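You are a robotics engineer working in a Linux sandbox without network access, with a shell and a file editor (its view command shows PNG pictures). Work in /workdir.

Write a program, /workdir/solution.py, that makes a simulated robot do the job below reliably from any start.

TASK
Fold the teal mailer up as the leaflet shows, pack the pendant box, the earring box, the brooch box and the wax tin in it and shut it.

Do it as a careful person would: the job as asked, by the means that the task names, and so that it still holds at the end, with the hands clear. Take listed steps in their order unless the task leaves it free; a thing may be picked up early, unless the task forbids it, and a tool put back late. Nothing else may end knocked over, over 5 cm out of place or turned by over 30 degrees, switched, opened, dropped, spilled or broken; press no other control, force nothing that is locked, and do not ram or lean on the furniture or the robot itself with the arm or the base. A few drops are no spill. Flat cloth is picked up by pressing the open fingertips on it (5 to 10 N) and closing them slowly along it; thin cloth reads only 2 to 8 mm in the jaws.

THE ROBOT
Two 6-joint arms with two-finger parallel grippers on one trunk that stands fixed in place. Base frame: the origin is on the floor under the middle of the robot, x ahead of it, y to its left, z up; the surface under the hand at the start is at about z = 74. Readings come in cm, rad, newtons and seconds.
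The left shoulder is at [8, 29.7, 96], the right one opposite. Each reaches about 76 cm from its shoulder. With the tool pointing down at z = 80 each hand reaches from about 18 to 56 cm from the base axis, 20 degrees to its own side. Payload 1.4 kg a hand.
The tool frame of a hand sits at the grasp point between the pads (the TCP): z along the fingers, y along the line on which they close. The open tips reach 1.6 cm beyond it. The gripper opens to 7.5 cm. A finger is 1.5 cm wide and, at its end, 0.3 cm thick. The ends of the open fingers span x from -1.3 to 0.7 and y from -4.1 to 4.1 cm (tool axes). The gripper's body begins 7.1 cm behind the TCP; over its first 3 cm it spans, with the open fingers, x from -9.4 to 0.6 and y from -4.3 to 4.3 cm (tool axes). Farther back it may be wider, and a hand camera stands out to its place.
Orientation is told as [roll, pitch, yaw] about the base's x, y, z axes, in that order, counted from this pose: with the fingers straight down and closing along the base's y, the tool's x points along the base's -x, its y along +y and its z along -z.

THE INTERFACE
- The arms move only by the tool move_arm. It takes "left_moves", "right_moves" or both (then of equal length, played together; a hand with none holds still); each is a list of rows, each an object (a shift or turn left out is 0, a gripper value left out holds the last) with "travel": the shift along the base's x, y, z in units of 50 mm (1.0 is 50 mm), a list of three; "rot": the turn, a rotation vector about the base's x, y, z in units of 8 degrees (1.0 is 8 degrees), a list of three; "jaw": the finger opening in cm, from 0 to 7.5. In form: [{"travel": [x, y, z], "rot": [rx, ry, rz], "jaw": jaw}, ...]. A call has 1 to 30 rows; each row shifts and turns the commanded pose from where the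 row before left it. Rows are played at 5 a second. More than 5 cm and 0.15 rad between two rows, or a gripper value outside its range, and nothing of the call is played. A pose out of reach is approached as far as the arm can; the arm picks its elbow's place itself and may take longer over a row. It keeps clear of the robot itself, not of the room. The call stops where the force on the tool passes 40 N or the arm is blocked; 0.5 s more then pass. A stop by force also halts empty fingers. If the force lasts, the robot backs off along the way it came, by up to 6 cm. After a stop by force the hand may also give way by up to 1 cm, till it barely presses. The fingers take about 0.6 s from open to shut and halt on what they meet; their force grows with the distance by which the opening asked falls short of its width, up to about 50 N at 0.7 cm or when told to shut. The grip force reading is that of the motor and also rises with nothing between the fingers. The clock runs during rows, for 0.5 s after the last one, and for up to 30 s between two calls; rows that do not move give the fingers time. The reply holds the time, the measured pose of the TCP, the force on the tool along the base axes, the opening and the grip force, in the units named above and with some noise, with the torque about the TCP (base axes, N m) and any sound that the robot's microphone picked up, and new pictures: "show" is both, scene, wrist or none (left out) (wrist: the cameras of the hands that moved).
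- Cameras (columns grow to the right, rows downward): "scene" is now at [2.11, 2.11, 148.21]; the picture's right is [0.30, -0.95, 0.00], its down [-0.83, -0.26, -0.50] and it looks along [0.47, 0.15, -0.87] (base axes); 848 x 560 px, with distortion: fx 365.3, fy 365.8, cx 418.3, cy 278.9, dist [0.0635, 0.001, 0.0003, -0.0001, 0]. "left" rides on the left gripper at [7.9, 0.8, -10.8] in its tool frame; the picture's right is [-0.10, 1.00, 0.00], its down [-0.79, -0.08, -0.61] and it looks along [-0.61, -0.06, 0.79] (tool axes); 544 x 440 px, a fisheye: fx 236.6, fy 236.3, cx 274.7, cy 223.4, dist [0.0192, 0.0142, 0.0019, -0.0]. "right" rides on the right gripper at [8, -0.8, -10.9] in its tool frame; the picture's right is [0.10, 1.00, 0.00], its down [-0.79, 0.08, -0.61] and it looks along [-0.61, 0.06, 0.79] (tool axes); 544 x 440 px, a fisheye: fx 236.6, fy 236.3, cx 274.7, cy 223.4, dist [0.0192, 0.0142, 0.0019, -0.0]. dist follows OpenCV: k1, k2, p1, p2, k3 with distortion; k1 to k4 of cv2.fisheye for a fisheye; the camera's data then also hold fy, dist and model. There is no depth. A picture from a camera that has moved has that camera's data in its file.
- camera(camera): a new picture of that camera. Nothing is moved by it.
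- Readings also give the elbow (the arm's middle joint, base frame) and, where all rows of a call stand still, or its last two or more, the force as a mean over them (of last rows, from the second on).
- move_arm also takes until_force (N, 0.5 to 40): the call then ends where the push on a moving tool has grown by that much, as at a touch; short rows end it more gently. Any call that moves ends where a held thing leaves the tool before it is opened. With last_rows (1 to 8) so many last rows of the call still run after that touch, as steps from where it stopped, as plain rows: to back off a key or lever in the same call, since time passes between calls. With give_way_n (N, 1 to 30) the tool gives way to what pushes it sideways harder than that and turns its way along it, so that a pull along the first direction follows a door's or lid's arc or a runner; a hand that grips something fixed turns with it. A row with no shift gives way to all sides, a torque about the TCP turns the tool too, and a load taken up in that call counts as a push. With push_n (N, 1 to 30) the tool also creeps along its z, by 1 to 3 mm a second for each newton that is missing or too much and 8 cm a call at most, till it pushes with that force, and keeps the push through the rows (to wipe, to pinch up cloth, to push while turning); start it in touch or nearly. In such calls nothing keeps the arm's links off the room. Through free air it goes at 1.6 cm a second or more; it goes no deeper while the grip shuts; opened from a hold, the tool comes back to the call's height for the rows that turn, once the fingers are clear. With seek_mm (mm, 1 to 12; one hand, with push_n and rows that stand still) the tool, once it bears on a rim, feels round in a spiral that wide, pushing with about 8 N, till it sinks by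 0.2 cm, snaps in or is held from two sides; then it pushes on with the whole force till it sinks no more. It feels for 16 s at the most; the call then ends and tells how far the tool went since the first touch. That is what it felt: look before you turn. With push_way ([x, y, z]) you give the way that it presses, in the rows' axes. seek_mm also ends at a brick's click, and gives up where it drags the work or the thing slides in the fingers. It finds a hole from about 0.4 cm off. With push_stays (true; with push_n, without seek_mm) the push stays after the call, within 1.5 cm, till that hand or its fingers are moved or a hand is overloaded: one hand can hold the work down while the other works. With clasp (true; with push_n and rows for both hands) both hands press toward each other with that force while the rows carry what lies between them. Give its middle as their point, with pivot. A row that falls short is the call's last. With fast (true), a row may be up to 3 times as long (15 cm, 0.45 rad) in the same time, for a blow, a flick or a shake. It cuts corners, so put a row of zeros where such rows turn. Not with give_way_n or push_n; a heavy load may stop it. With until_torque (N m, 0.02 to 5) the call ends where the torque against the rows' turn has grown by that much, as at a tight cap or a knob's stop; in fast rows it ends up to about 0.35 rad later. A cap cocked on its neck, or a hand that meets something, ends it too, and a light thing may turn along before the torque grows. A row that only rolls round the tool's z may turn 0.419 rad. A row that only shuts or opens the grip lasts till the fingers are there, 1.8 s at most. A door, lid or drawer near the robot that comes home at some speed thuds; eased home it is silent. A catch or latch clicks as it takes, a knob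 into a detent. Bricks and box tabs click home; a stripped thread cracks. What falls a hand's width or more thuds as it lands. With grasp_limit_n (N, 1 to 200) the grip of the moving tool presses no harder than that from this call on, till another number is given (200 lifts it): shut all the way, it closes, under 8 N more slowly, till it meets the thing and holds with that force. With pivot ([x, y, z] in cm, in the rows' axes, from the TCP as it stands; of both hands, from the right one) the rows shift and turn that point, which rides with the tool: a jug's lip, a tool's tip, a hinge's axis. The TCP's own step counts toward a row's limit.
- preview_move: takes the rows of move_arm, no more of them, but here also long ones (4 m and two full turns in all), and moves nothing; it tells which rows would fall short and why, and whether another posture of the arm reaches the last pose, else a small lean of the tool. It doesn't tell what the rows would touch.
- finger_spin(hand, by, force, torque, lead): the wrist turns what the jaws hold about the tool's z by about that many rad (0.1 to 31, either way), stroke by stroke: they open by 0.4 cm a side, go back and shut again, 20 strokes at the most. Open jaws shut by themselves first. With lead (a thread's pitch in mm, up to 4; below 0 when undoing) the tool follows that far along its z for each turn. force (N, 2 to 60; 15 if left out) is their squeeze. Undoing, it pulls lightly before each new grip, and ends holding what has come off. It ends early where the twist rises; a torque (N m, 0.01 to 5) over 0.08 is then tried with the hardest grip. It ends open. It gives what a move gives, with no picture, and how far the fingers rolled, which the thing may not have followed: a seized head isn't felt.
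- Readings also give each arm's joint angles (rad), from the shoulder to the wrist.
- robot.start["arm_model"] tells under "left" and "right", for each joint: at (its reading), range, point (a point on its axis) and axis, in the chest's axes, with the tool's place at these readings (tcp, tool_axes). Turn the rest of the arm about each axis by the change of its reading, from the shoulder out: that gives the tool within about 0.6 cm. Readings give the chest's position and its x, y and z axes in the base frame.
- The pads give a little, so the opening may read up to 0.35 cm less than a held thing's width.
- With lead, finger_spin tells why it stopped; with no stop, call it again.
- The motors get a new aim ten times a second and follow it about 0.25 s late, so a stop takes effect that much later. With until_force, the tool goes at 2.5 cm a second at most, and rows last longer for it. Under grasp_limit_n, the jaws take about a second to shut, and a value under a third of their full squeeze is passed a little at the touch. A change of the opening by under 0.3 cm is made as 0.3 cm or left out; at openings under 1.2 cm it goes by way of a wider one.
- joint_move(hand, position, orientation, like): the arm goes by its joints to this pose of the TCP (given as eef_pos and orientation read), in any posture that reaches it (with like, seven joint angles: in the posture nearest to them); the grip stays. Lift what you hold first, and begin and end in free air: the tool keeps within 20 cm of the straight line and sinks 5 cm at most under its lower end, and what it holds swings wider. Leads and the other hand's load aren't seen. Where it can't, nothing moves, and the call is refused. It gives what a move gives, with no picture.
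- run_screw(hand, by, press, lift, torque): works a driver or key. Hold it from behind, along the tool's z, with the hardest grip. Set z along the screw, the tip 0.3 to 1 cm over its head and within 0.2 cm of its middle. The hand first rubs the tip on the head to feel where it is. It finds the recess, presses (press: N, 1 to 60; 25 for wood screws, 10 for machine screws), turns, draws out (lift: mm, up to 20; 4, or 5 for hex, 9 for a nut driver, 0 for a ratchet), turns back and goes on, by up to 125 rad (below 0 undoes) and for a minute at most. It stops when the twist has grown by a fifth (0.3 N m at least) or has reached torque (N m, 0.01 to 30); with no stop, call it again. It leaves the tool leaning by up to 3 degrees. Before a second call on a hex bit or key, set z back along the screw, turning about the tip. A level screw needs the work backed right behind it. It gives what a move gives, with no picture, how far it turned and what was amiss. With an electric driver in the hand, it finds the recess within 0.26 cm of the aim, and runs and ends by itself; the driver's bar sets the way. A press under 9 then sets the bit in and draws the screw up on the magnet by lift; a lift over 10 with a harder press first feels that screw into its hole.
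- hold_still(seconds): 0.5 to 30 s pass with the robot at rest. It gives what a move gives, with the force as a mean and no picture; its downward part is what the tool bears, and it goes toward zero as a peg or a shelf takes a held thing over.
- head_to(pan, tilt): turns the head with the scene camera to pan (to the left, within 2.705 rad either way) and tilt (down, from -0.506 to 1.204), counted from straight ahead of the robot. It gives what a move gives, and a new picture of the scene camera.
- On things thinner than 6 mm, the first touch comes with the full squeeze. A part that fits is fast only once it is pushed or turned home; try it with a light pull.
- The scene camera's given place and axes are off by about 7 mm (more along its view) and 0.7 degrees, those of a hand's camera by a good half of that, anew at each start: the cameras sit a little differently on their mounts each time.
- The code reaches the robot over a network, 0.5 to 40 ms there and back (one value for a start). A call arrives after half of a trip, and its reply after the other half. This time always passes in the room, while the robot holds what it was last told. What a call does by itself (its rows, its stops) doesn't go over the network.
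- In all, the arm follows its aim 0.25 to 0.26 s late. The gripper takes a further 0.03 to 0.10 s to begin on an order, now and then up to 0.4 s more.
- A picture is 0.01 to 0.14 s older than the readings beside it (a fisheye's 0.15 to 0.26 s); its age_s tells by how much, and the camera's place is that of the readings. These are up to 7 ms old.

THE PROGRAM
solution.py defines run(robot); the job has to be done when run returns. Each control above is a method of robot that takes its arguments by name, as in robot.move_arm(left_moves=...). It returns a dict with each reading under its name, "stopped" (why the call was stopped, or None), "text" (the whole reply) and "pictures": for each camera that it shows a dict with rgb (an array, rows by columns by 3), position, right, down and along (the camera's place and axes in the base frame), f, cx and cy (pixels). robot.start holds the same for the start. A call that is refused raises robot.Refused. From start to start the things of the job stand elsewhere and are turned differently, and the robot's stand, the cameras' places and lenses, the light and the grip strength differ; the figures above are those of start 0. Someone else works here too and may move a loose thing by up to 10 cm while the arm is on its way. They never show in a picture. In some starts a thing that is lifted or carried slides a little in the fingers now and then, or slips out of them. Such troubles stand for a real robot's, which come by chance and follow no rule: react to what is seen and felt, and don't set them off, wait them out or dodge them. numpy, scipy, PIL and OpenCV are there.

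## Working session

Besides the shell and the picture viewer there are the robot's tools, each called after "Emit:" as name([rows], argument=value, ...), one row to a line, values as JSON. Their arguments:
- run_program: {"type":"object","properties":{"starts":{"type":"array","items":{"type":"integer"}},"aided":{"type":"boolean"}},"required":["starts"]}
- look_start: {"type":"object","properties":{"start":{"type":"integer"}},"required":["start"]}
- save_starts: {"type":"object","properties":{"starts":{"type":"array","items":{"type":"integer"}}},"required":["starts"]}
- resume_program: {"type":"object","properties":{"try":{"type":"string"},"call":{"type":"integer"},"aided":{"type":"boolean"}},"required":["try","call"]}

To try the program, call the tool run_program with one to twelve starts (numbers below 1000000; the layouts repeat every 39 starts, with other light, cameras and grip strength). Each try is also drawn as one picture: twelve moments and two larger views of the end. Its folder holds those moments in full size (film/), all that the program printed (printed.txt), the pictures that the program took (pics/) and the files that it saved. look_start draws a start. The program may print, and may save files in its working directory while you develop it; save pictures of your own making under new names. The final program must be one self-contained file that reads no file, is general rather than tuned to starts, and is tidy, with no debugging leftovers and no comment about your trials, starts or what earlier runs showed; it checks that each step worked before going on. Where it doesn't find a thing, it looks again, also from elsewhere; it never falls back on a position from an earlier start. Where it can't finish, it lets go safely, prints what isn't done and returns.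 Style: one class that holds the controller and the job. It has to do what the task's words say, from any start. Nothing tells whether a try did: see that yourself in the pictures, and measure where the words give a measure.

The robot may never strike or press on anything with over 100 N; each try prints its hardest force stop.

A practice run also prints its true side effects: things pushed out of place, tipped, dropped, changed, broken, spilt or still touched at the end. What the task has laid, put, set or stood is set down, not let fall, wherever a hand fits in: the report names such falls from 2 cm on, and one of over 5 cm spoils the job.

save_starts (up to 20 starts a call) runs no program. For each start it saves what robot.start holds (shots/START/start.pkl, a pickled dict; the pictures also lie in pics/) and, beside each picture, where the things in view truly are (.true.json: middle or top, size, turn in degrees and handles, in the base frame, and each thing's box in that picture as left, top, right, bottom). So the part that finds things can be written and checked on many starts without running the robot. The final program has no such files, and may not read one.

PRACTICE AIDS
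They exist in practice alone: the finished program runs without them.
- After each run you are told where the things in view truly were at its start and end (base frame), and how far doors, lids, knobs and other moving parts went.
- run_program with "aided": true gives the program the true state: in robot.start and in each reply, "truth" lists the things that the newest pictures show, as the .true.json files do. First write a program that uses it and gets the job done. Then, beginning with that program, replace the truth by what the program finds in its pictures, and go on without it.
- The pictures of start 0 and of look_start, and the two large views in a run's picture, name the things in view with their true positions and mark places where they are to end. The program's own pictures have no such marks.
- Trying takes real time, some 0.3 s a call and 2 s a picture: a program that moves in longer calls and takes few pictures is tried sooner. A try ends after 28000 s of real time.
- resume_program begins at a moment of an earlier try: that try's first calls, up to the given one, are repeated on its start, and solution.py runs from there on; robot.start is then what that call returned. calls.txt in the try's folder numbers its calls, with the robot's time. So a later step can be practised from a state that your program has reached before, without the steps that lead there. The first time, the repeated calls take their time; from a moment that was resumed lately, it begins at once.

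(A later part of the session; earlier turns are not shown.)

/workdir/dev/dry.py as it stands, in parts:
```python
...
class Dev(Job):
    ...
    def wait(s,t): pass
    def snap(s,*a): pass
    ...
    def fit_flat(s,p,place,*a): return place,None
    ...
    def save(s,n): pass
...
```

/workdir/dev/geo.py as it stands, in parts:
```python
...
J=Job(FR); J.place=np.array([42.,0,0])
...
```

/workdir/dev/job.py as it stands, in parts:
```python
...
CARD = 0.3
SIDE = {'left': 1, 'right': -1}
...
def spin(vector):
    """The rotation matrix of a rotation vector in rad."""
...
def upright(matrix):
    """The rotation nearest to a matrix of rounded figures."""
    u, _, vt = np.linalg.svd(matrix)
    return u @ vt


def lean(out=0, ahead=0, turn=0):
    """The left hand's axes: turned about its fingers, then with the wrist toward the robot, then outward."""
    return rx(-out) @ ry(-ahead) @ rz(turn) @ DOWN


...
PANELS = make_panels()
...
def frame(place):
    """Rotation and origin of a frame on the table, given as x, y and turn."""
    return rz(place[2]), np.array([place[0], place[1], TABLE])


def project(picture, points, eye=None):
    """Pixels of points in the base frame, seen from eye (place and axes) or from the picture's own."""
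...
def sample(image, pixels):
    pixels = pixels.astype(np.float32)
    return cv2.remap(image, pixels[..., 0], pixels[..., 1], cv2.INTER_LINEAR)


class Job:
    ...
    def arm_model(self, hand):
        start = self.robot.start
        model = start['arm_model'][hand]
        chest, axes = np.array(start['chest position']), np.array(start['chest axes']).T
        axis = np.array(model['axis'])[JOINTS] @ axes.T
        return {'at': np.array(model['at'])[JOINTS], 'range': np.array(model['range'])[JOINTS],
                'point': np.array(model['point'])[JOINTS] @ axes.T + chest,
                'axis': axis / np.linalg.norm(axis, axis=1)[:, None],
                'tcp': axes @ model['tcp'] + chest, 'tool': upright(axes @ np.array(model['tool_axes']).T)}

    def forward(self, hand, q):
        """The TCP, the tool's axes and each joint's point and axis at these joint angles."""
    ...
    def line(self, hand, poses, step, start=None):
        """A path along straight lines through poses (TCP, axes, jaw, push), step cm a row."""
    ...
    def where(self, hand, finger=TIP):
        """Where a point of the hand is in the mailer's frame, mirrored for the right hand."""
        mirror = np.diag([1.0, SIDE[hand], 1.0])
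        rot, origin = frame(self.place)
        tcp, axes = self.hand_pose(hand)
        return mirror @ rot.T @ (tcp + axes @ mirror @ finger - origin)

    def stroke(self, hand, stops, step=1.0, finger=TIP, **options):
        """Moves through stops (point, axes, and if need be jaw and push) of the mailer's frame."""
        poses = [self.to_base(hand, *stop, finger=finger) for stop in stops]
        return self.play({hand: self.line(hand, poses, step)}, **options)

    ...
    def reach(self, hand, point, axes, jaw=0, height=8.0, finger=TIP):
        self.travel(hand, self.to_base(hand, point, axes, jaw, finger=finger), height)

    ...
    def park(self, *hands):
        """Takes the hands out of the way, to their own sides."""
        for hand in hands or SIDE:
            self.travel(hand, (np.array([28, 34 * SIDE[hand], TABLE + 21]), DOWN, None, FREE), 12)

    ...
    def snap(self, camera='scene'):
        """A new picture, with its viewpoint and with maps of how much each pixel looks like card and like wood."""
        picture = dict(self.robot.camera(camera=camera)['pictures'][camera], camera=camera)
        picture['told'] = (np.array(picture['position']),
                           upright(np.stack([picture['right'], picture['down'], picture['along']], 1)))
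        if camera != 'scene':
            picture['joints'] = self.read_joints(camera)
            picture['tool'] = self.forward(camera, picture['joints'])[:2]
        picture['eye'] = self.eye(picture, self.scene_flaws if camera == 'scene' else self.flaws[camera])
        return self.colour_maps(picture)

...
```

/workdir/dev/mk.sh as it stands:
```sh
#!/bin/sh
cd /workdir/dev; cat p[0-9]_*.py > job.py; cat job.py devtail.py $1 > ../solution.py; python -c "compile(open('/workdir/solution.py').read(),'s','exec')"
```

```bash
cd /workdir/dev; python - <<'E'
import pickle,numpy as np
np.set_printoptions(precision=2,suppress=True,linewidth=200)
L=pickle.load(open('../runs/024_start33/log.pkl','rb'))
for r in L[:27]+L[27:46]+L[54:73]:
    print(str(r[0]).ljust(18),'dq',np.degrees(r[3]-r[2]),'F',np.array(r[4]).round(0),'at',r[6])
E
```

```text
free               dq [ 0.1  -0.31  0.25 -0.23  0.01  0.08] F [-1. -0.  1.] at [-9.05 17.95  1.25]
[0, 0, 0.8]        dq [ 0.1  -0.04  0.02 -0.1   0.01  0.08] F [-2.  0.  1.] at [-8.98 17.94  0.81]
[0, 0, 0.6]        dq [ 0.1  -0.21  0.01  0.02  0.01  0.08] F [-1.  0.  0.] at [-8.97 17.93  0.7 ]
[0, 0, 0.4]        dq [-0.01 -0.2   0.16 -0.08  0.01  0.08] F [1. 0. 1.] at [-9.01 17.97  0.49]
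[0, 0, 0.3]        dq [ 0.1  -0.19  0.13  0.    0.01  0.08] F [-1.  0.  1.] at [-9.01 17.96  0.41]
[0, 0, 0.2]        dq [ 0.1  -0.13  0.09 -0.08  0.01  0.08] F [-0.  0. -0.] at [-8.98 17.95  0.26]
[0, 0, 0.1]        dq [-0.01 -0.24  0.17 -0.11  0.01  0.08] F [-2.  0.  0.] at [-9.04 17.99  0.16]
[0, 0, 0]          dq [ 0.1  -0.3   0.2  -0.08  0.01  0.08] F [0. 0. 2.] at [-9.03 17.97  0.05]
[0, 0, -0.2]       dq [-0.01 -0.23  0.08  0.1   0.01  0.08] F [-1.  0.  5.] at [-9.05 18.   -0.09]
[0, 0, -0.5]       dq [-0.01 -0.52 -0.24  1.04  0.01  0.08] F [-0.  0. 11.] at [-9.06 18.03 -0.14]
[0, 0.6, -0.8]     dq [ 0.13 -0.75 -0.56  1.59 -1.02  0.39] F [ 3. -3. 22.] at [-9.18 18.23 -0.22]
[0.7, 0.6, -0.8]   dq [ 0.22 -0.7  -0.43  2.39 -1.82  0.54] F [-1. -3. 21.] at [-9.   18.16 -0.17]
[0, 0, -0.5]       dq [-0.12 -0.23 -0.65  1.45 -0.39  0.09] F [ 2. -0. 13.] at [-9.1  17.94 -0.13]
[0, 0, -0.2]       dq [-0.01  0.05 -0.56  0.84 -0.33  0.08] F [ 3. -0.  5.] at [-9.07 17.91 -0.08]
[0, 0, 0]          dq [ 0.1   0.11 -0.21  0.21 -0.33  0.08] F [ 1. -1. -0.] at [-9.06 17.87  0.  ]
[0, 0, 0.1]        dq [-0.01  0.27 -0.17 -0.11 -0.33  0.08] F [ 0. -0. -1.] at [-9.02 17.9   0.02]
[0, 0, 0.2]        dq [-0.01  0.04 -0.02 -0.19 -0.33  0.08] F [ 1. -0. -1.] at [-9.04 17.89  0.16]
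[0, 0, 0.3]        dq [-0.01  0.21 -0.1  -0.17 -0.33  0.08] F [ 0.  1. -2.] at [-8.99 17.89  0.19]
[0, 0, 0.5]        dq [-0.01  0.03 -0.03 -0.11 -0.33  0.08] F [ 1.  1. -2.] at [-9.02 17.91  0.46]
[0, 0, 1]          dq [-0.01  0.06  0.1  -0.21 -0.34  0.08] F [0. 0. 0.] at [-9.06 17.9   0.92]
[0.1, 0, 1]        dq [-0.05  0.03  0.24 -0.21 -0.34  0.16] F [-0. -1. -1.] at [-9.01 17.94  0.93]
[0.2, 0, 1]        dq [-0.02  0.   -0.03 -0.2  -0.34  0.13] F [-2.  0.  2.] at [-8.76 17.87  0.98]
[0.4, 0, 1]        dq [ 0.14 -0.1  -0.06 -0.13 -0.34  0.17] F [-2. -0. -0.] at [-8.6  17.8   1.02]
[0, 0, 1]          dq [-0.01  0.05 -0.01  0.01 -0.33 -0.03] F [ 1.  0. -1.] at [-9.07 17.92  0.98]
[0, 0.2, 1]        dq [ 0.01  0.02  0.14 -0.11 -0.34  0.11] F [ 1. -2.  0.] at [-9.15 18.14  0.91]
[0, 0.4, 1]        dq [ 0.15  0.05  0.07 -0.12 -0.34  0.19] F [ 0.  0. -2.] at [-9.16 18.29  0.94]
[0, 0, 1]          dq [-0.02  0.05 -0.01 -0.33 -0.33 -0.15] F [-1.  1.  0.] at [-8.99 17.88  0.97]
free               dq [-0.2   0.21 -0.37  0.62  0.15 -0.55] F [-2.  0.  2.] at [-8.98 16.16  1.13]
[0, 0, 0.8]        dq [-0.15  0.16 -0.46  0.65  0.15 -0.44] F [-1. -0.  1.] at [-8.95 16.15  0.78]
[0, 0, 0.6]        dq [-0.03  0.13 -0.32  0.43  0.15 -0.44] F [0. 1. 0.] at [-8.93 16.07  0.57]
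[0, 0, 0.4]        dq [-0.03  0.21 -0.24  0.15  0.15 -0.32] F [ 1.  0. -1.] at [-8.97 16.07  0.28]
[0, 0, 0.3]        dq [ 0.08  0.28 -0.23  0.07  0.15 -0.27] F [1. 1. 0.] at [-9.01 16.03  0.19]
[0, 0, 0.2]        dq [ 0.08  0.01 -0.1   0.16  0.15 -0.27] F [ 0. -0.  0.] at [-9.06 16.02  0.17]
[0, 0, 0.1]        dq [ 0.08 -0.04  0.03  0.19  0.15 -0.15] F [1. 1. 2.] at [-9.09 16.    0.08]
[0, 0, 0]          dq [-0.03 -0.03 -0.18  0.56 -0.03 -0.15] F [-1.  1.  2.] at [-9.07 16.01  0.08]
[0, 0, -0.2]       dq [-0.2  -0.12 -0.32  1.08 -0.66 -0.27] F [-1.  2.  7.] at [-9.1  15.99  0.06]
[0, 0, -0.5]       dq [-0.43 -0.26 -0.26  1.56 -1.23 -0.04] F [-1.  9. 12.] at [-9.14 15.97  0.05]
[0, 0.6, -0.8]     dq [-0.08 -0.22 -0.18  0.8  -2.54  0.68] F [1. 4. 9.] at [-9.12 16.06  0.02]
[0.7, 0.6, -0.8]   dq [-0.13 -0.02 -0.04  2.24 -2.65  0.65] F [-4.  2.  7.] at [-9.05 16.06  0.03]
[0, 0, -0.5]       dq [-0.54 -0.03 -0.54  1.78 -1.63 -0.25] F [ 1.  8. 10.] at [-9.11 15.94  0.07]
[0, 0, -0.2]       dq [-0.32 -0.   -0.32  0.97 -0.94 -0.27] F [1. 4. 3.] at [-9.09 15.95  0.1 ]
[0, 0, 0]          dq [-0.2   0.32 -0.35  0.68 -0.83 -0.27] F [1. 3. 1.] at [-9.07 15.96  0.11]
[0, 0, 0.1]        dq [ 0.08  0.25 -0.08  0.07 -0.54 -0.15] F [ 1.  1. -2.] at [-9.15 15.9   0.13]
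[0, 0, 0.2]        dq [ 0.08  0.18 -0.1   0.1  -0.54 -0.15] F [-0.  0. -2.] at [-9.06 15.89  0.23]
[0, 0, 0.3]        dq [-0.03  0.28 -0.11 -0.1  -0.54 -0.15] F [ 1. -1. -1.] at [-9.04 15.89  0.32]
[0, 0, 0.5]        dq [-0.03  0.31 -0.14 -0.11 -0.54 -0.15] F [ 1.  0. -2.] at [-9.04 15.91  0.48]
free               dq [ 0.01  0.1  -0.05 -0.16 -0.03 -0.06] F [-0. -0.  1.] at [-8.94 15.97  1.19]
[0, 0, 0.8]        dq [ 0.06 -0.08 -0.01 -0.02 -0.03 -0.06] F [-0. -0.  2.] at [-8.99 15.95  0.85]
[0, 0, 0.6]        dq [ 0.06 -0.24 -0.03  0.1  -0.03 -0.06] F [ 0. -0.  1.] at [-8.97 15.92  0.71]
[0, 0, 0.4]        dq [ 0.18 -0.05  0.   -0.06 -0.03 -0.06] F [ 0. -1.  1.] at [-8.99 15.91  0.47]
[0, 0, 0.3]        dq [ 0.06  0.01 -0.04 -0.09 -0.03 -0.06] F [-0.  0. -0.] at [-8.99 15.97  0.33]
[0, 0, 0.2]        dq [ 0.01 -0.1   0.04 -0.05 -0.03 -0.17] F [0. 1. 1.] at [-8.99 16.02  0.24]
[0, 0, 0.1]        dq [ 0.06 -0.15  0.    0.15 -0.03 -0.06] F [-1.  0.  0.] at [-8.99 15.97  0.19]
[0, 0, 0]          dq [ 0.01 -0.26 -0.03  0.3  -0.03 -0.17] F [-1.  1.  8.] at [-8.99 16.04  0.15]
[0, 0, -0.2]       dq [ 0.06 -0.6  -0.1   0.71 -0.21  0.06] F [-4.  4. 20.] at [-9.07 15.95  0.09]
[0, 0, -0.5]       dq [-0.22 -0.88 -0.2   1.49 -0.61  0.06] F [-4.  7. 28.] at [-9.13 15.96 -0.03]
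[0, 0.6, -0.8]     dq [-0.11 -1.07 -0.2   1.17 -1.8   0.59] F [-3.  6. 30.] at [-9.21 16.11 -0.16]
[0.7, 0.6, -0.8]   dq [-0.11 -1.03 -0.09  2.41 -2.45  0.81] F [-6.  6. 30.] at [-9.16 16.11 -0.2 ]
[0, 0, -0.5]       dq [-0.21 -1.   -0.32  1.49 -0.72  0.35] F [-3.  8. 30.] at [-9.14 15.96 -0.01]
[0, 0, -0.2]       dq [-0.11 -0.48 -0.22  0.82 -0.44  0.34] F [-2.  6. 19.] at [-9.09 15.92  0.08]
[0, 0, 0]          dq [ 0.06 -0.26 -0.03  0.07 -0.09  0.46] F [1. 3. 8.] at [-9.06 15.89  0.13]
[0, 0, 0.1]        dq [ 0.01 -0.15  0.   -0.08 -0.09  0.23] F [-0.  2.  4.] at [-9.02 15.95  0.15]
[0, 0, 0.2]        dq [ 0.01  0.07  0.04 -0.34 -0.09  0.12] F [ 2.  0. -1.] at [-8.99 15.97  0.18]
[0, 0, 0.3]        dq [ 0.06  0.12  0.08 -0.31 -0.09 -0.06] F [1. 1. 0.] at [-9.04 15.95  0.27]
[0, 0, 0.5]        dq [ 0.06 -0.12  0.04 -0.09 -0.09 -0.06] F [ 2.  0. -1.] at [-8.98 15.94  0.56]
```

```bash
cd /workdir/runs; for r in 011 012 013; do echo "#### $r"; sed -n '/^def run/,$p' ${r}_start33/solution.py | cut -c1-220; cat ${r}_start33/printed.txt | cut -c1-150 | head -30; done
```

```text
#### 011
def run(robot):
    c=B(robot); c.frame()
    c.go('left',[30,32,95])
    h='right'; v=-4
    def RR(t): return Ry(-t)@ori(0,0,90)
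    def A(j): return np.array([0.2,j/2,1.6])
    def Bo(j): return np.array([0.2,-j/2,1.6])
    def sh(tag=''):
        j=c.r[h+'_finger_gap']
        print(tag,c.attip(h,A(j)),c.attip(h,Bo(j)),j,(c.F.T@c.r['right_force']).round(0),c.T['front wall']['now'],c.T['front wall']['centre'],(c.r['stopped'] or '')[:30])
    c.tip(h,[-11.2,v,8],RR(6),jaw=7.5,off=A(7.5))
    c.tip(h,[-11.2,v,1],off=A(7.5)); c.tip(h,[-11.2,v,-0.2],off=A(7.5),n=3); sh('A'); zA=c.attip(h,A(7.5))[2]
    c.tip(h,[-3.7,v,1],RR(-6),off=Bo(7.5)); c.tip(h,[-3.7,v,-0.0],off=Bo(7.5),n=3); sh('B'); zB=c.attip(h,Bo(7.5))[2]
    t0=np.degrees((zB-zA)/7.5)+0.3; print(zA,zB,t0)
    c.tip(h,[-3.7,v,1],RR(t0),off=Bo(7.5)); c.tip(h,[-3.7,v,zB-0.4],off=Bo(7.5)); sh('down')
    for j in [7,6.5,6,5.5]:
        c.tip(h,[-3.7,v,zB-0.4],off=Bo(j),jaw=j); sh(j)
    for t in [2,4,7,10,15,20,25]:
        c.tip(h,[-3.7,v,zB-0.4],RR(t0-t),off=Bo(5.5),jaw=5.5); sh(t)
    c.pic('right'); c.pic()
    c.go(h,jaw=7.5,n=4); sh('open')
    c.upd(robot.hold_still(seconds=10)); sh()
A [-11.18  -4.02   0.12] [-3.72 -4.07  0.89] 7.5 [-1.  0.  6.] 0.0 [34.4, 1.9, 74.1] 
B [-11.01  -4.     1.06] [-3.56 -4.    0.28] 7.49 [-1.  0.  3.] 0.0 [34.4, 1.9, 74.1] 
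0.12271328003131997 0.27578501649409753 1.4693819282741263
down [-11.18  -3.97   0.13] [-3.68 -3.94  0.31] 7.5 [-2. -3.  8.] 0.0 [34.4, 1.9, 74.2] 
7 [-10.94  -4.08   0.12] [-3.94 -4.07  0.22] 7.0 [-2. -1.  8.] 0.0 [34.4, 1.9, 74.2] 
6.5 [-10.69  -4.12   0.15] [-4.21 -4.13  0.18] 6.48 [-5. -1.  5.] 0.0 [34.4, 1.9, 74.2] 
6 [-10.19  -4.16   0.15] [-4.19 -4.2   0.19] 6.0 [-4. -0.  4.] 0.2 [34.7, 1.9, 74.2] 
5.5 [-9.73 -4.21  0.15] [-4.23 -4.24  0.2 ] 5.5 [-4. -1.  7.] 0.4 [35.1, 1.9, 74.2] 
2 [-9.68 -4.2   0.36] [-4.18 -4.22  0.23] 5.5 [-3. -0.  6.] 1.9 [35.2, 1.9, 74.2] 
4 [-9.64 -4.18  0.57] [-4.15 -4.21  0.26] 5.5 [-3. -1.  5.] 1.4 [35.2, 1.9, 74.2] 
7 [-9.63 -4.17  0.9 ] [-4.18 -4.22  0.31] 5.48 [-3.  0.  6.] 1.3 [35.2, 1.9, 74.2] 
10 [-9.59 -4.17  1.23] [-4.18 -4.21  0.35] 5.48 [-4.  0.  5.] 1.3 [35.2, 1.9, 74.2] 
15 [-9.54 -4.17  1.76] [-4.23 -4.22  0.39] 5.48 [-4. -1.  8.] 1.3 [35.2, 1.9, 74.2] 
20 [-9.39 -4.15  2.35] [-4.23 -4.21  0.52] 5.47 [1. 3. 8.] 1.3 [35.2, 1.9, 74.2] 
25 [-9.29 -4.16  2.89] [-4.32 -4.23  0.61] 5.47 [-4. -1.  7.] 1.3 [35.2, 1.9, 74.2] 
open [-10.95  -4.17   4.03] [-4.26 -4.34  0.7 ] 7.47 [2. 3. 5.] 1.3 [35.2, 1.9, 74.2] 
 [-10.95  -4.18   4.03] [-4.26 -4.35  0.7 ] 7.48 [1. 2. 4.] 1.3 [35.2, 1.9, 74.2] 
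#### 012
def run(robot):
    c=B(robot); c.frame()
    c.go('left',[30,32,95])
    h='right'; v=-4
    def RR(t): return Ry(-t)@ori(0,0,90)
    def A(j): return np.array([0.2,j/2,1.6])
    def Bo(j): return np.array([0.2,-j/2,1.6])
    def sh(tag=''):
        j=c.r[h+'_finger_gap']
        print(tag,c.attip(h,A(j)),c.attip(h,Bo(j)),j,c.r[h+'_gripper_force'],(c.F.T@c.r['right_force']).round(0),c.T['front wall']['now'],c.T['front wall']['centre'],(c.r['stopped'] or '')[:30])
    t0=0.9;zB=0.275
    c.tip(h,[-3.5,v,8],RR(t0),jaw=7.5,off=Bo(7.5))
    c.tip(h,[-3.5,v,1],RR(t0),off=Bo(7.5)); c.tip(h,[-3.5,v,zB-0.8],off=Bo(7.5)); sh('down')
    c.tip(h,[-3.5,v,zB-0.8],off=Bo(7),jaw=6.2,n=6,grasp_limit_n=8); sh('sq')
    c.tip(h,[-3.5,v,zB-0.8],RR(t0-8),off=Bo(6.9),jaw=6.0,n=3); sh('8')
    c.tip(h,[-3.5,v,zB-0.8],RR(t0-16),off=Bo(6.7),jaw=5.8,n=3); sh('16')
    c.tip(h,[-3.5,v,zB-0.8],RR(t0-24),off=Bo(6.4),jaw=5.4,n=3); sh('24')
    c.pic('right'); c.pic()
    c.go(h,jaw=7.5,n=4); sh('open')
    c.upd(robot.hold_still(seconds=10)); sh()
down [-11.    -4.04   0.07] [-3.51 -4.05  0.16] 7.49 0.1 [-0.  1. 12.] 0.0 [34.4, 1.9, 74.1] 
sq [-10.56  -4.23   0.08] [-4.41 -4.3   0.09] 6.15 9.1 [-5. -0. 13.] 0.4 [34.3, 1.9, 74.2] 
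8 [-10.47  -4.2    1.08] [-4.41 -4.26  0.22] 6.12 6.8 [-5.  0.  9.] 10.1 [34.4, 1.9, 74.6] 
16 [-10.21  -4.19   2.06] [-4.48 -4.26  0.39] 5.97 0.0 [-4. -1. 10.] 1.5 [34.3, 1.9, 74.2] 
24 [-9.51 -4.18  2.78] [-4.69 -4.26  0.58] 5.3 0.1 [-4. -2.  7.] 1.5 [34.2, 1.9, 74.2] 
open [-11.2   -4.22   3.95] [-4.48 -4.41  0.68] 7.48 0.0 [1. 3. 4.] 1.5 [34.4, 1.8, 74.2] 
 [-11.19  -4.23   3.95] [-4.47 -4.42  0.68] 7.48 0.0 [-1.  0.  4.] 1.5 [34.4, 1.8, 74.2] 
#### 013
def run(robot):
    c=B(robot); c.frame()
    h='right'; u=2.5
    off=np.array([0.2,-3.75,1.6])
    def sh(tag=''):
        print(tag,c.attip(h,off),(c.F.T@c.r['right_force']).round(0),[c.T[n]['now'] for n in('right outer wall','right wall top','right inner wall')],c.T['teal mailer']['centre'],(c.r['stopped'] or '')[:30])
    c.tip('left',[u,4,12],Rx(-15)@ori(0,0,-20),jaw=0)
    c.tip('left',[u,4,1]); c.tip('left',[u,4,-0.6]); c.show('left')
    R=Rx(5)@ori()
    c.tip(h,[u,-21,8],R,jaw=7.5,off=off)
    c.tip(h,[u,-21,1],off=off); c.tip(h,[u,-21,-0.3],off=off,n=3); sh('down'); z0=c.attip(h,off)[2]
    c.tip(h,[u,-21,z0+0.02],off=off); sh()
    c.tip(h,[u,-18.3,z0+0.02],off=off,n=4); sh('push')
    c.pic('scene')
    for a in [10,20,30,45,60]:
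        r=9.4
        c.tip(h,[u,-8.85-r*np.cos(np.radians(a)),z0+r*np.sin(np.radians(a))],Rx(5+a*0.7)@ori(),off=off,step=0.8); sh(a)
    c.pic('right'); c.pic()
    c.tip(h,[u,-21,8],off=off); sh('away')
    c.upd(robot.hold_still(seconds=10)); sh()
 l cmd [ 2.5  4.  -0.6] at [2.45 3.98 0.25] F [-0.  2. 12.] {} 
down [  2.56 -21.06  -0.04] [-2. -0.  4.] [0.0, -0.0, -0.0] [42.1, 2.7, 74.1] 
 [  2.62 -21.03   0.07] [ 0. -1. -1.] [0.0, -0.0, -0.0] [42.1, 2.7, 74.1] 
push [  2.57 -19.66   0.28] [-2. -5. -0.] [0.7, 0.2, 0.1] [42.1, 2.7, 74.1] 
10 [  2.44 -18.08   1.56] [ 3.  1. -1.] [0.7, 1.2, 1.0] [42.1, 2.7, 74.1] 
20 [  2.45 -17.71   3.12] [ 1.  1. -0.] [0.7, 1.2, 1.0] [42.1, 2.7, 74.1] 
30 [  2.45 -17.05   4.64] [-1.  1. -1.] [0.7, 1.2, 1.0] [42.1, 2.7, 74.1] 
45 [  2.52 -15.47   6.58] [ 2. -0. -1.] [0.7, 1.2, 1.0] [42.1, 2.7, 74.1] 
60 [  2.47 -13.54   8.04] [ 3.  0. -0.] [0.7, 1.2, 1.0] [42.1, 2.7, 74.1] 
away [  2.51 -21.04   8.13] [-0.  1. -0.] [0.7, 1.2, 1.0] [42.1, 2.7, 74.1] 
 [  2.54 -21.03   8.12] [-1.  0.  0.] [0.7, 1.2, 1.0] [42.1, 2.7, 74.1] 
```

```bash
cd /workdir/runs; for r in 020; do echo "#### $r"; sed -n '/^def run/,$p' ${r}_start33/solution.py | cut -c1-260; cat ${r}_start33/printed.txt | cut -c1-170 | head -50; done; cat ../dev/e1.py
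```

```text
#### 020
def run(robot):
    j=Dev(robot,'019_start33/cal'); j.snap(); L,R='left','right'
    for pt in([-12.5,4,0],[-8,4,0]):
        j.travel(L,j.to_base(L,np.add(pt,[0,0,1]),lean(),0),3); j.stroke(L,[(np.add(pt,[0,0,-.3]),lean())],0.4); print('touch',j.where(L),j.reading['left_force'])
    j.stroke(L,[([-12,4,3],lean(20,0,-90),7.5)],2)
    H=lean(25,0,-90); j.travel(R,j.to_base(R,[3,-2,1],H,0),4); j.stroke(R,[([3,-2,-.7],H)],.4); j.say('hold',R); j.snap(); j.save('hold')
    f=np.array([0.2,3.75,1.6])
    for tilt,out,push,rows in((8,0,1.2,1),(8,0,1.2,8),(8,0,2.2,2),(15,0,1.2,2),(8,20,1.2,2),(25,0,1.2,2)):
        Rr=ry(-tilt)@lean(out,0,-90); f=np.array([0.2,-3.75,1.6])
        if (Rr@f)[0]>(Rr@(f*[1,-1,1]))[0]: f=f*[1,-1,1]
        j.stroke(L,[([-11.5,4.5,2],Rr,7.5),([-11.5,4.5,-.35],Rr)],.8,f); z=j.where(L,f)[2]
        j.stroke(L,[([-11.5,4.5,z-.05],Rr),([-10.5+push,4.5,z-.05],Rr)],.5,f); j.say(f'T{tilt} o{out} p{push} r{rows} z{z:.2f}',L,f)
        j.stroke(L,[([-10.1+push,4.5,z+2],Rr)],2.05/rows,f); j.say('   up',L,f)
        j.stroke(L,[([-12,4.5,z+2.2],Rr)],1,f); j.say('   rest')
        j.stroke(L,[([-12,4.5,3.5],Rr),([-9,4.5,3.5],Rr),([-9,4.5,-.1],Rr)],1.5,f); j.wait(3); j.stroke(L,[([-9,4.5,2],Rr)],1.5,f); print('   flat',j.A('front'))
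touch [-12.51   3.98  -0.12] [-0.6, 0.7, 5.9]
touch [-8.02  3.99  0.14] [0.2, 1.2, 7.3]
hold [58] at [ 2.91 -2.06  0.2 ] F [-1.  2. 13.] gap 0.0  P [41.7  0.9  8.1]
== saved hold call 60 t 84.5
  [61]  left hand out of reach, approached as far as the arm can: row 4 (row 4: the arm would meet the other arm; short by 0.7 cm and 0.07 rad)
  [62]  left hand out of reach, approached as far as the arm can: row 1 (row 1: the arm would meet the other arm; short by 0.5 cm and 0.035 rad)
T8 o0 p1.2 r1 z2.67 [62] at [-13.9    4.16   2.67] F [-1.  1.  0.] gap 7.47  P [41.7  0.9  8.1]
  [63]  left hand out of reach, approached as far as the arm can: row 1 (row 1: the arm would meet the other arm; short by 1.9 cm and 0.07 rad)
   up [63] at [-13.9    4.16   2.67] F [-1.  1.  2.] gap 7.47  P [41.7  0.9  8.1]
  [64]  left hand out of reach, approached as far as the arm can: row 1 (row 1: the arm would meet the other arm; short by 0.7 cm and 0.052 rad)
   rest [64]  P [41.7  0.9  8.1]
  [65]  left hand out of reach, approached as far as the arm can: row 1 (row 1: the arm would meet the other arm; short by 1.1 cm and 0.105 rad)
  [67]  left hand out of reach, approached as far as the arm can: row 1 (row 1: the arm would meet the other arm; short by 1.3 cm and 0.052 rad)
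   flat front=0.0
  [68]  left hand out of reach, approached as far as the arm can: row 1 (row 1: the arm would meet the other arm; short by 0.6 cm and 0.052 rad)
  [69]  left hand out of reach, approached as far as the arm can: row 1 (row 1: the arm would meet the other arm; short by 0.4 cm and 0.035 rad)
T8 o0 p1.2 r8 z2.67 [69] at [-13.9    4.15   2.67] F [-1.  1.  0.] gap 7.47  P [41.7  0.9  7.8]
   up [70] at [-13.9    4.14   2.67] F [-1.  0.  0.] gap 7.47  P [41.7  0.9  7.8]
   rest [71]  P [41.7  0.9  7.8]
  [72] stopped in row 6 (left hand): the force on the tool passed its limit at 46 N (the readings are from after the stop); the commanded pose is now the measured one sto
  [73]  stops so far: 1, the hardest at 46 N
  [74]  left hand out of reach, approached as far as the arm can: row 2 (row 2: the arm would meet the other arm; short by 0.9 cm and 0.035 rad) stops so far: 1, the hard
   flat front=0.0
  [75]  left hand out of reach, approached as far as the arm can: row 1 (row 1: the arm would meet the other arm; short by 0.7 cm and 0.052 rad) stops so far: 1, the hard
  [76]  left hand out of reach, approached as far as the arm can: row 6 (row 6: the arm would meet the other arm; short by 0.5 cm and 0.0 rad) stops so far: 1, the hardes
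T8 o0 p2.2 r2 z0.43 [76] at [-10.48   4.46   0.31] F [-1.  1. -0.] gap 7.47  P [41.7  0.9  7.8]
  [77]  left hand out of reach, approached as far as the arm can: row 1 (row 1: the arm would meet the other arm; short by 0.9 cm and 0.0 rad) stops so far: 1, the hardes
   up [77] at [-10.48   4.46   0.31] F [-1.  2.  1.] gap 7.47  P [41.7  0.9  7.8]
  [78]  left hand out of reach, approached as far as the arm can: row 1 (row 1: the arm would meet the other arm; short by 0.9 cm and 0.0 rad) stops so far: 1, the hardes
   rest [78]  P [41.7  0.9  7.8]
  [79]  left hand out of reach, approached as far as the arm can: row 1 (row 1: the arm would meet the other arm; short by 1.2 cm and 0.0 rad) stops so far: 1, the hardes
  [80]  stops so far: 1, the hardest at 46 N
  [81]  left hand out of reach, approached as far as the arm can: row 1 (row 1: the arm would meet the other arm; short by 1.2 cm and 0.0 rad) stops so far: 1, the hardes
   flat front=0.0
  [82]  stops so far: 1, the hardest at 46 N
  [83]  stops so far: 1, the hardest at 46 N
T15 o0 p1.2 r2 z0.09 [83] at [-10.49   4.84   0.2 ] F [-3.  1.  5.] gap 7.48  P [42.3  0.9  7.5]
  [84]  left hand out of reach, approached as far as the arm can: row 2 (row 2: the arm would meet the other arm; short by 0.7 cm and 0.0 rad) stops so far: 1, the hardes
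   up [84] at [-9.64  4.64  0.62] F [-1. -1. -1.] gap 7.47  P [42.3  0.9  7.2]
  [85]  stops so far: 1, the hardest at 46 N
   rest [85]  P [42.3  0.9  7.2]
  [86]  left hand out of reach, approached as far as the arm can: row 2 (row 2: the arm would meet the other arm; short by 1.0 cm and 0.0 rad) stops so far: 1, the hardes
  [87]  stops so far: 1, the hardest at 46 N
  [88]  left hand out of reach, approached as far as the arm can: row 1 (row 1: the arm would meet the other arm; short by 1.4 cm and 0.0 rad) stops so far: 1, the hardes
   flat front=-0.1
  [89]  left hand out of reach, approached as far as the arm can: row 1 (row 1: the arm would meet the other arm; short by 0.5 cm and 0.087 rad) stops so far: 1, the hard
  [90]  left hand out of reach, approached as far as the arm can: row 1 (row 1: the arm would meet the other arm; short by 0.2 cm and 0.087 rad) stops so far: 1, the hard
T8 o20 p1.2 r2 z3.45 [90] at [-11.23   4.26   3.45] F [ 0. -1.  0.] gap 7.47  P [42.3  0.9  7.2]
  [91]  left hand out of reach, approached as far as the arm can: row 1 (row 1: the arm would meet the other arm; short by 0.8 cm and 0.087 rad) stops so far: 1, the hard
   up [91] at [-11.23   4.26   3.46] F [ 0. -1. -1.] gap 7.47  P [42.3  0.9  7.2]
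def run(robot):
    c=B(robot); c.pic(); c.O=np.array([42.1,2.7,74]); c.F=Rz(6)
    h='right'; u=2.5
    c.cmd['left']=c.tcp([u,4,-0.6],Rx(-15)@ori(0,0,-20))
    def sh(tag=''):
        print(tag,c.attip(h),(c.F.T@c.r['right_force']).round(0),[c.T[n]['now'] for n in('right outer wall','right wall top','right inner wall')],(c.r['stopped'] or '')[:30])
    c.tip('left',[0,7.5,2],Rx(-25)@ori(0,0,-20)); c.tip('left',[0,7.5,-0.5])
    def P(r,a): return [0,-8.85-r*np.cos(np.radians(a)),r*np.sin(np.radians(a))]
    c.tip(h,[0,-24,2],Rx(50)@ori(),jaw=0,n=5); c.go(h,n=3)
    c.path(h,[(P(9,10),Rx(50)@ori()),(P(9,30),Rx(50)@ori()),(P(8,50),Rx(50)@ori()),(P(4.3,60),Rx(50)@ori())])
    for a,t in [(115,0),(115,0),(115,5),(115,25),(138,0),(138,3),(138,10),(138,25),(160,0),(160,10)]:
        c.path(h,[(P(4.3,b),Rx(50-max(0,b-90)*0.5)@ori()) for b in range(60,a+1,5)][::2]+[(P(4.3,a),Rx(50-max(0,a-90)*0.5)@ori())],step=1.5)
        if t: c.upd(robot.hold_still(seconds=t))
        sh((a,t))
        c.path(h,[(P(4.3,b),Rx(50-max(0,b-90)*0.5)@ori()) for b in range(a,59,-15)]+[(P(6,30),Rx(50)@ori())],step=1.5); sh('  rest')
    c.upd(robot.hold_still(seconds=30));c.upd(robot.hold_still(seconds=30)); sh('60s')
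    c.tip(h,[0,-18,14],ori()); c.tip(h,[0,-6,14]); c.tip(h,[0,-6,9]); 
    for a in (60,40,20):
        c.path(h,[(P(9,b),ori()) for b in range(100,a-1,-10)],step=2); sh(('back',a))
        c.path(h,[(P(9,b),ori()) for b in range(a,101,10)],step=2); sh('  rest')
```

```bash
cd /workdir/dev; python - <<'E'
import pickle,numpy as np
from geo import *
np.set_printoptions(precision=2,suppress=True,linewidth=200)
L=pickle.load(open('../runs/024_start33/log.pkl','rb'))
for hand in SIDE:
    D=[];T=[]
    for r in L:
        if r[1]!=hand: continue
        tcp,rot,P,A=J.forward(hand,r[3])
        tau=np.cross(A,tcp-P)@np.array(r[4])+A@np.array(r[5])*100
        D.append(r[3]-r[2]);T.append(tau)
    D=np.array(D);T=np.array(T)
    for k in range(6):
        a,b=np.polyfit(D[:,k],T[:,k],1); print(hand,k,round(a),round(b,1),'res',np.std(T[:,k]-a*D[:,k]-b).round(1),'std',np.std(T[:,k]).round(1))
print(J.arm['left']['range'],J.arm['left']['point'],J.arm['left']['axis'],J.arm['left']['tcp'])
E
```

```text
left 0 18963 -17.7 res 36.4 std 54.4
left 1 30029 -48.8 res 92.6 std 185.0
left 2 16175 -9.2 res 74.1 std 91.1
left 3 1432 2.5 res 26.5 std 31.2
left 4 1530 3.1 res 17.8 std 23.7
left 5 683 1.8 res 5.5 std 6.2
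right 0 10859 8.5 res 44.5 std 51.1
right 1 28123 -74.3 res 75.8 std 162.5
right 2 5303 -10.0 res 85.7 std 87.4
right 3 1318 -4.4 res 29.1 std 32.0
right 4 1187 3.7 res 16.5 std 20.0
right 5 656 -0.2 res 5.4 std 6.0
[[-2.58  3.02]
 [-1.54  2.06]
 [ 0.03  3.05]
 [-1.54  1.54]
 [ 0.03  3.11]
 [-2.06  2.06]] [[  6.02  30.    91.9 ]
 [  7.65  31.16  95.99]
 [  9.31  32.33 122.31]
 [ 29.81  46.88 124.47]
 [ 33.06  49.18 117.09]
 [ 29.83  46.93 113.54]] [[ 0.    0.   -1.  ]
 [-0.58  0.82  0.  ]
 [-0.58  0.82  0.  ]
 [-0.58  0.82  0.  ]
 [ 0.82  0.58  0.  ]
 [ 0.   -0.01  1.  ]] [ 25.42  47.02 100.45]
```

```bash
cd /workdir/dev
cat > e6.py <<'E'
def prise(j,h,edge,out,axes,names,mode,depth=.6,top=24,lim=7):
    out=np.array([*out,0.]); s=np.sign(axes[:,1]@out); c=np.cross(out,[0,0,1])
    x=0.2-0.5*np.clip(axes[2,0]/0.1,-1,1); R=lambda a:spin(c*np.radians(a))@axes
    B=lambda jaw:np.array([x,-s*jaw/2,1.6]); A=lambda:np.array([x,s*j.reading[h+'_finger_gap']/2,1.6])
    p=np.array([*edge,0])-7.0*out
    def say(t): print(f"  {t} B {j.where(h,B(j.reading[h+'_finger_gap']))} A {j.where(h,A())} F {np.round(j.reading[h+'_force'])} gap {j.reading[h+'_finger_gap']} g {j.reading[h+'_gripper_force']}",j.A(*names))
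    j.reach(h,p+[0,0,1.3],R(-3),7.5,4,B(7.5)); j.snap()
    j.stroke(h,[(p+[0,0,CARD-depth],R(-3))],.5,B(7.5)); say('down')
    if mode=='lim':
        j.stroke(h,[(p+[0,0,CARD-depth],R(-3),0)],.5,B(7.0),grasp_limit_n=lim); j.wait(.5); say('shut')
        g=j.reading[h+'_finger_gap']; p=np.array([*edge,0])-g*out
        for a in(8,16,top): j.stroke(h,[(p+[0,0,CARD-depth],R(a))],.5,B(g)); say(a)
    else:
        for a,g in((-3,6.7),(4,6.7),(12,6.4),(18,6.1),(top,5.8)):
            q=np.array([*edge,0])-(g+.15+a*a*.0004)*out
            j.stroke(h,[(q+[0,0,CARD-depth],R(a),g)],.5,B(g),grasp_limit_n=200); say(a)
    j.wait(2); say('held')
    j.stroke(h,[(p+[0,0,CARD],R(top),7.5),(p+[0,0,3],R(top),7.5)],1,B(7.5)); j.snap(); j.say('rest')
def run(robot):
    j=Dev(robot,'021_start33/cal'); L,R='left','right'; j.snap()
    ch=lambda h:[f'{h} {n}' for n in('outer','top','inner')]
    prise(j,R,(-10.5,4),(-1,0),lean(0,0,-90),['front'],'lim')
    j.place=j.fit_flat(j.snap(),j.place)[0]
    prise(j,R,(-2.5,19.97),(0,1),lean(0,0,0),ch(R),'lim')
    j.place=j.fit_flat(j.snap(),j.place)[0]
    prise(j,R,(16.7,12.13),(0,1),lean(0,25,0),['right wing'],'lim',top=20)
    j.park(R); j.place=j.fit_flat(j.snap(),j.place)[0]
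    prise(j,L,(-2.5,19.97),(0,1),lean(0,0,0),ch(L),'step')
    j.park(L); j.snap(); j.say('end'); j.save('prised')
E
./mk.sh e6.py; python dry.py e6.py
```

```text
Traceback (most recent call last):
  File "/workdir/dev/dry.py", line 58, in <module>
    exec(compile(open(sys.argv[1]).read(),sys.argv[1],'exec'),g); g['run'](None); print('dry ok')
                                                                  ~~~~~~~~^^^^^^
  File "e6.py", line 26, in run
    prise(j,R,(16.7,12.13),(0,1),lean(0,25,0),['right wing'],'lim',top=20)
    ~~~~~^^^^^^^^^^^^^^^^^^^^^^^^^^^^^^^^^^^^^^^^^^^^^^^^^^^^^^^^^^^^^^^^^
  File "e6.py", line 12, in prise
    for a in(8,16,top): j.stroke(h,[(p+[0,0,CARD-depth],R(a))],.5,B(g)); say(a)
                        ~~~~~~~~^^^^^^^^^^^^^^^^^^^^^^^^^^^^^^^^^^^^^^^
  File "/workdir/dev/job.py", line 328, in stroke
    return self.play({hand: self.line(hand, poses, step)}, **options)
                            ~~~~~~~~~^^^^^^^^^^^^^^^^^^^
  File "/workdir/dev/job.py", line 290, in line
    raise Trouble(f'the {hand} hand cannot reach {np.round(end)}')
job.Trouble: the right hand cannot reach [61. -8. 74.]
```

```bash
cd /workdir/dev; cat > sheet.py <<'E'
import pickle,json,glob,sys
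from job import *
def truth(n):
    f=glob.glob(f'/workdir/shots/{n}/**/*scene*.true.json',recursive=True)[0]; d=json.load(open(f)); d=d if isinstance(d,list) else d.get('things',d)
    return {t['name']:t for t in d}
def top(n,sc=3):
    st=pickle.load(open(f'/workdir/shots/{n}/start.pkl','rb')); p=dict(st['pictures']['scene'])
    p['eye']=(np.array(p['position']),upright(np.stack([p['right'],p['down'],p['along']],1)))
    X,Y=np.meshgrid(np.arange(95,5,-1/sc),np.arange(55,-60,-1/sc),indexing='ij'); im=sample(p['rgb'],project(p,np.stack([X,Y,X*0+74],-1))).copy()
    im=np.clip(im*1.4,0,255).astype(np.uint8)
    px=lambda x,y:(int((55-y)*sc),int((95-x)*sc))
    for x in(20,40,60,80): cv2.line(im,px(x,55),px(x,52),(255,255,255),1); cv2.line(im,px(x,1),px(x,-1),(255,255,255),1)
    T=truth(n)
    for k,c in(('pendant box',(0,0,255)),('wax tin',(255,0,0)),('earring box',(255,0,255)),('brooch box',(255,255,255))):
        if k in T: cv2.circle(im,px(*T[k]['centre'][:2]),int(2.8*sc),c,1)
    m=T['teal mailer']; rot,o=frame([*m['centre'][:2],m['yaw']+90])
    for P in PANELS.values(): cv2.polylines(im,[np.array([px(*q) for q in P[3]@rot[:2,:2].T+o[:2]])],True,(0,255,255),1)
    cv2.putText(im,str(n),(3,16),0,.6,(255,255,0),2); return im
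if __name__=='__main__':
    for k,ns in enumerate((range(0,20),range(20,39))):
        ims=[top(n) for n in ns]; ims+= [ims[0]*0]*(20-len(ims))
        cv2.imwrite(f'/tmp/sheet{k}.png',np.vstack([np.hstack(ims[i:i+5]) for i in range(0,20,5)])[...,::-1])
E
python sheet.py
```

```text
(no output)
```

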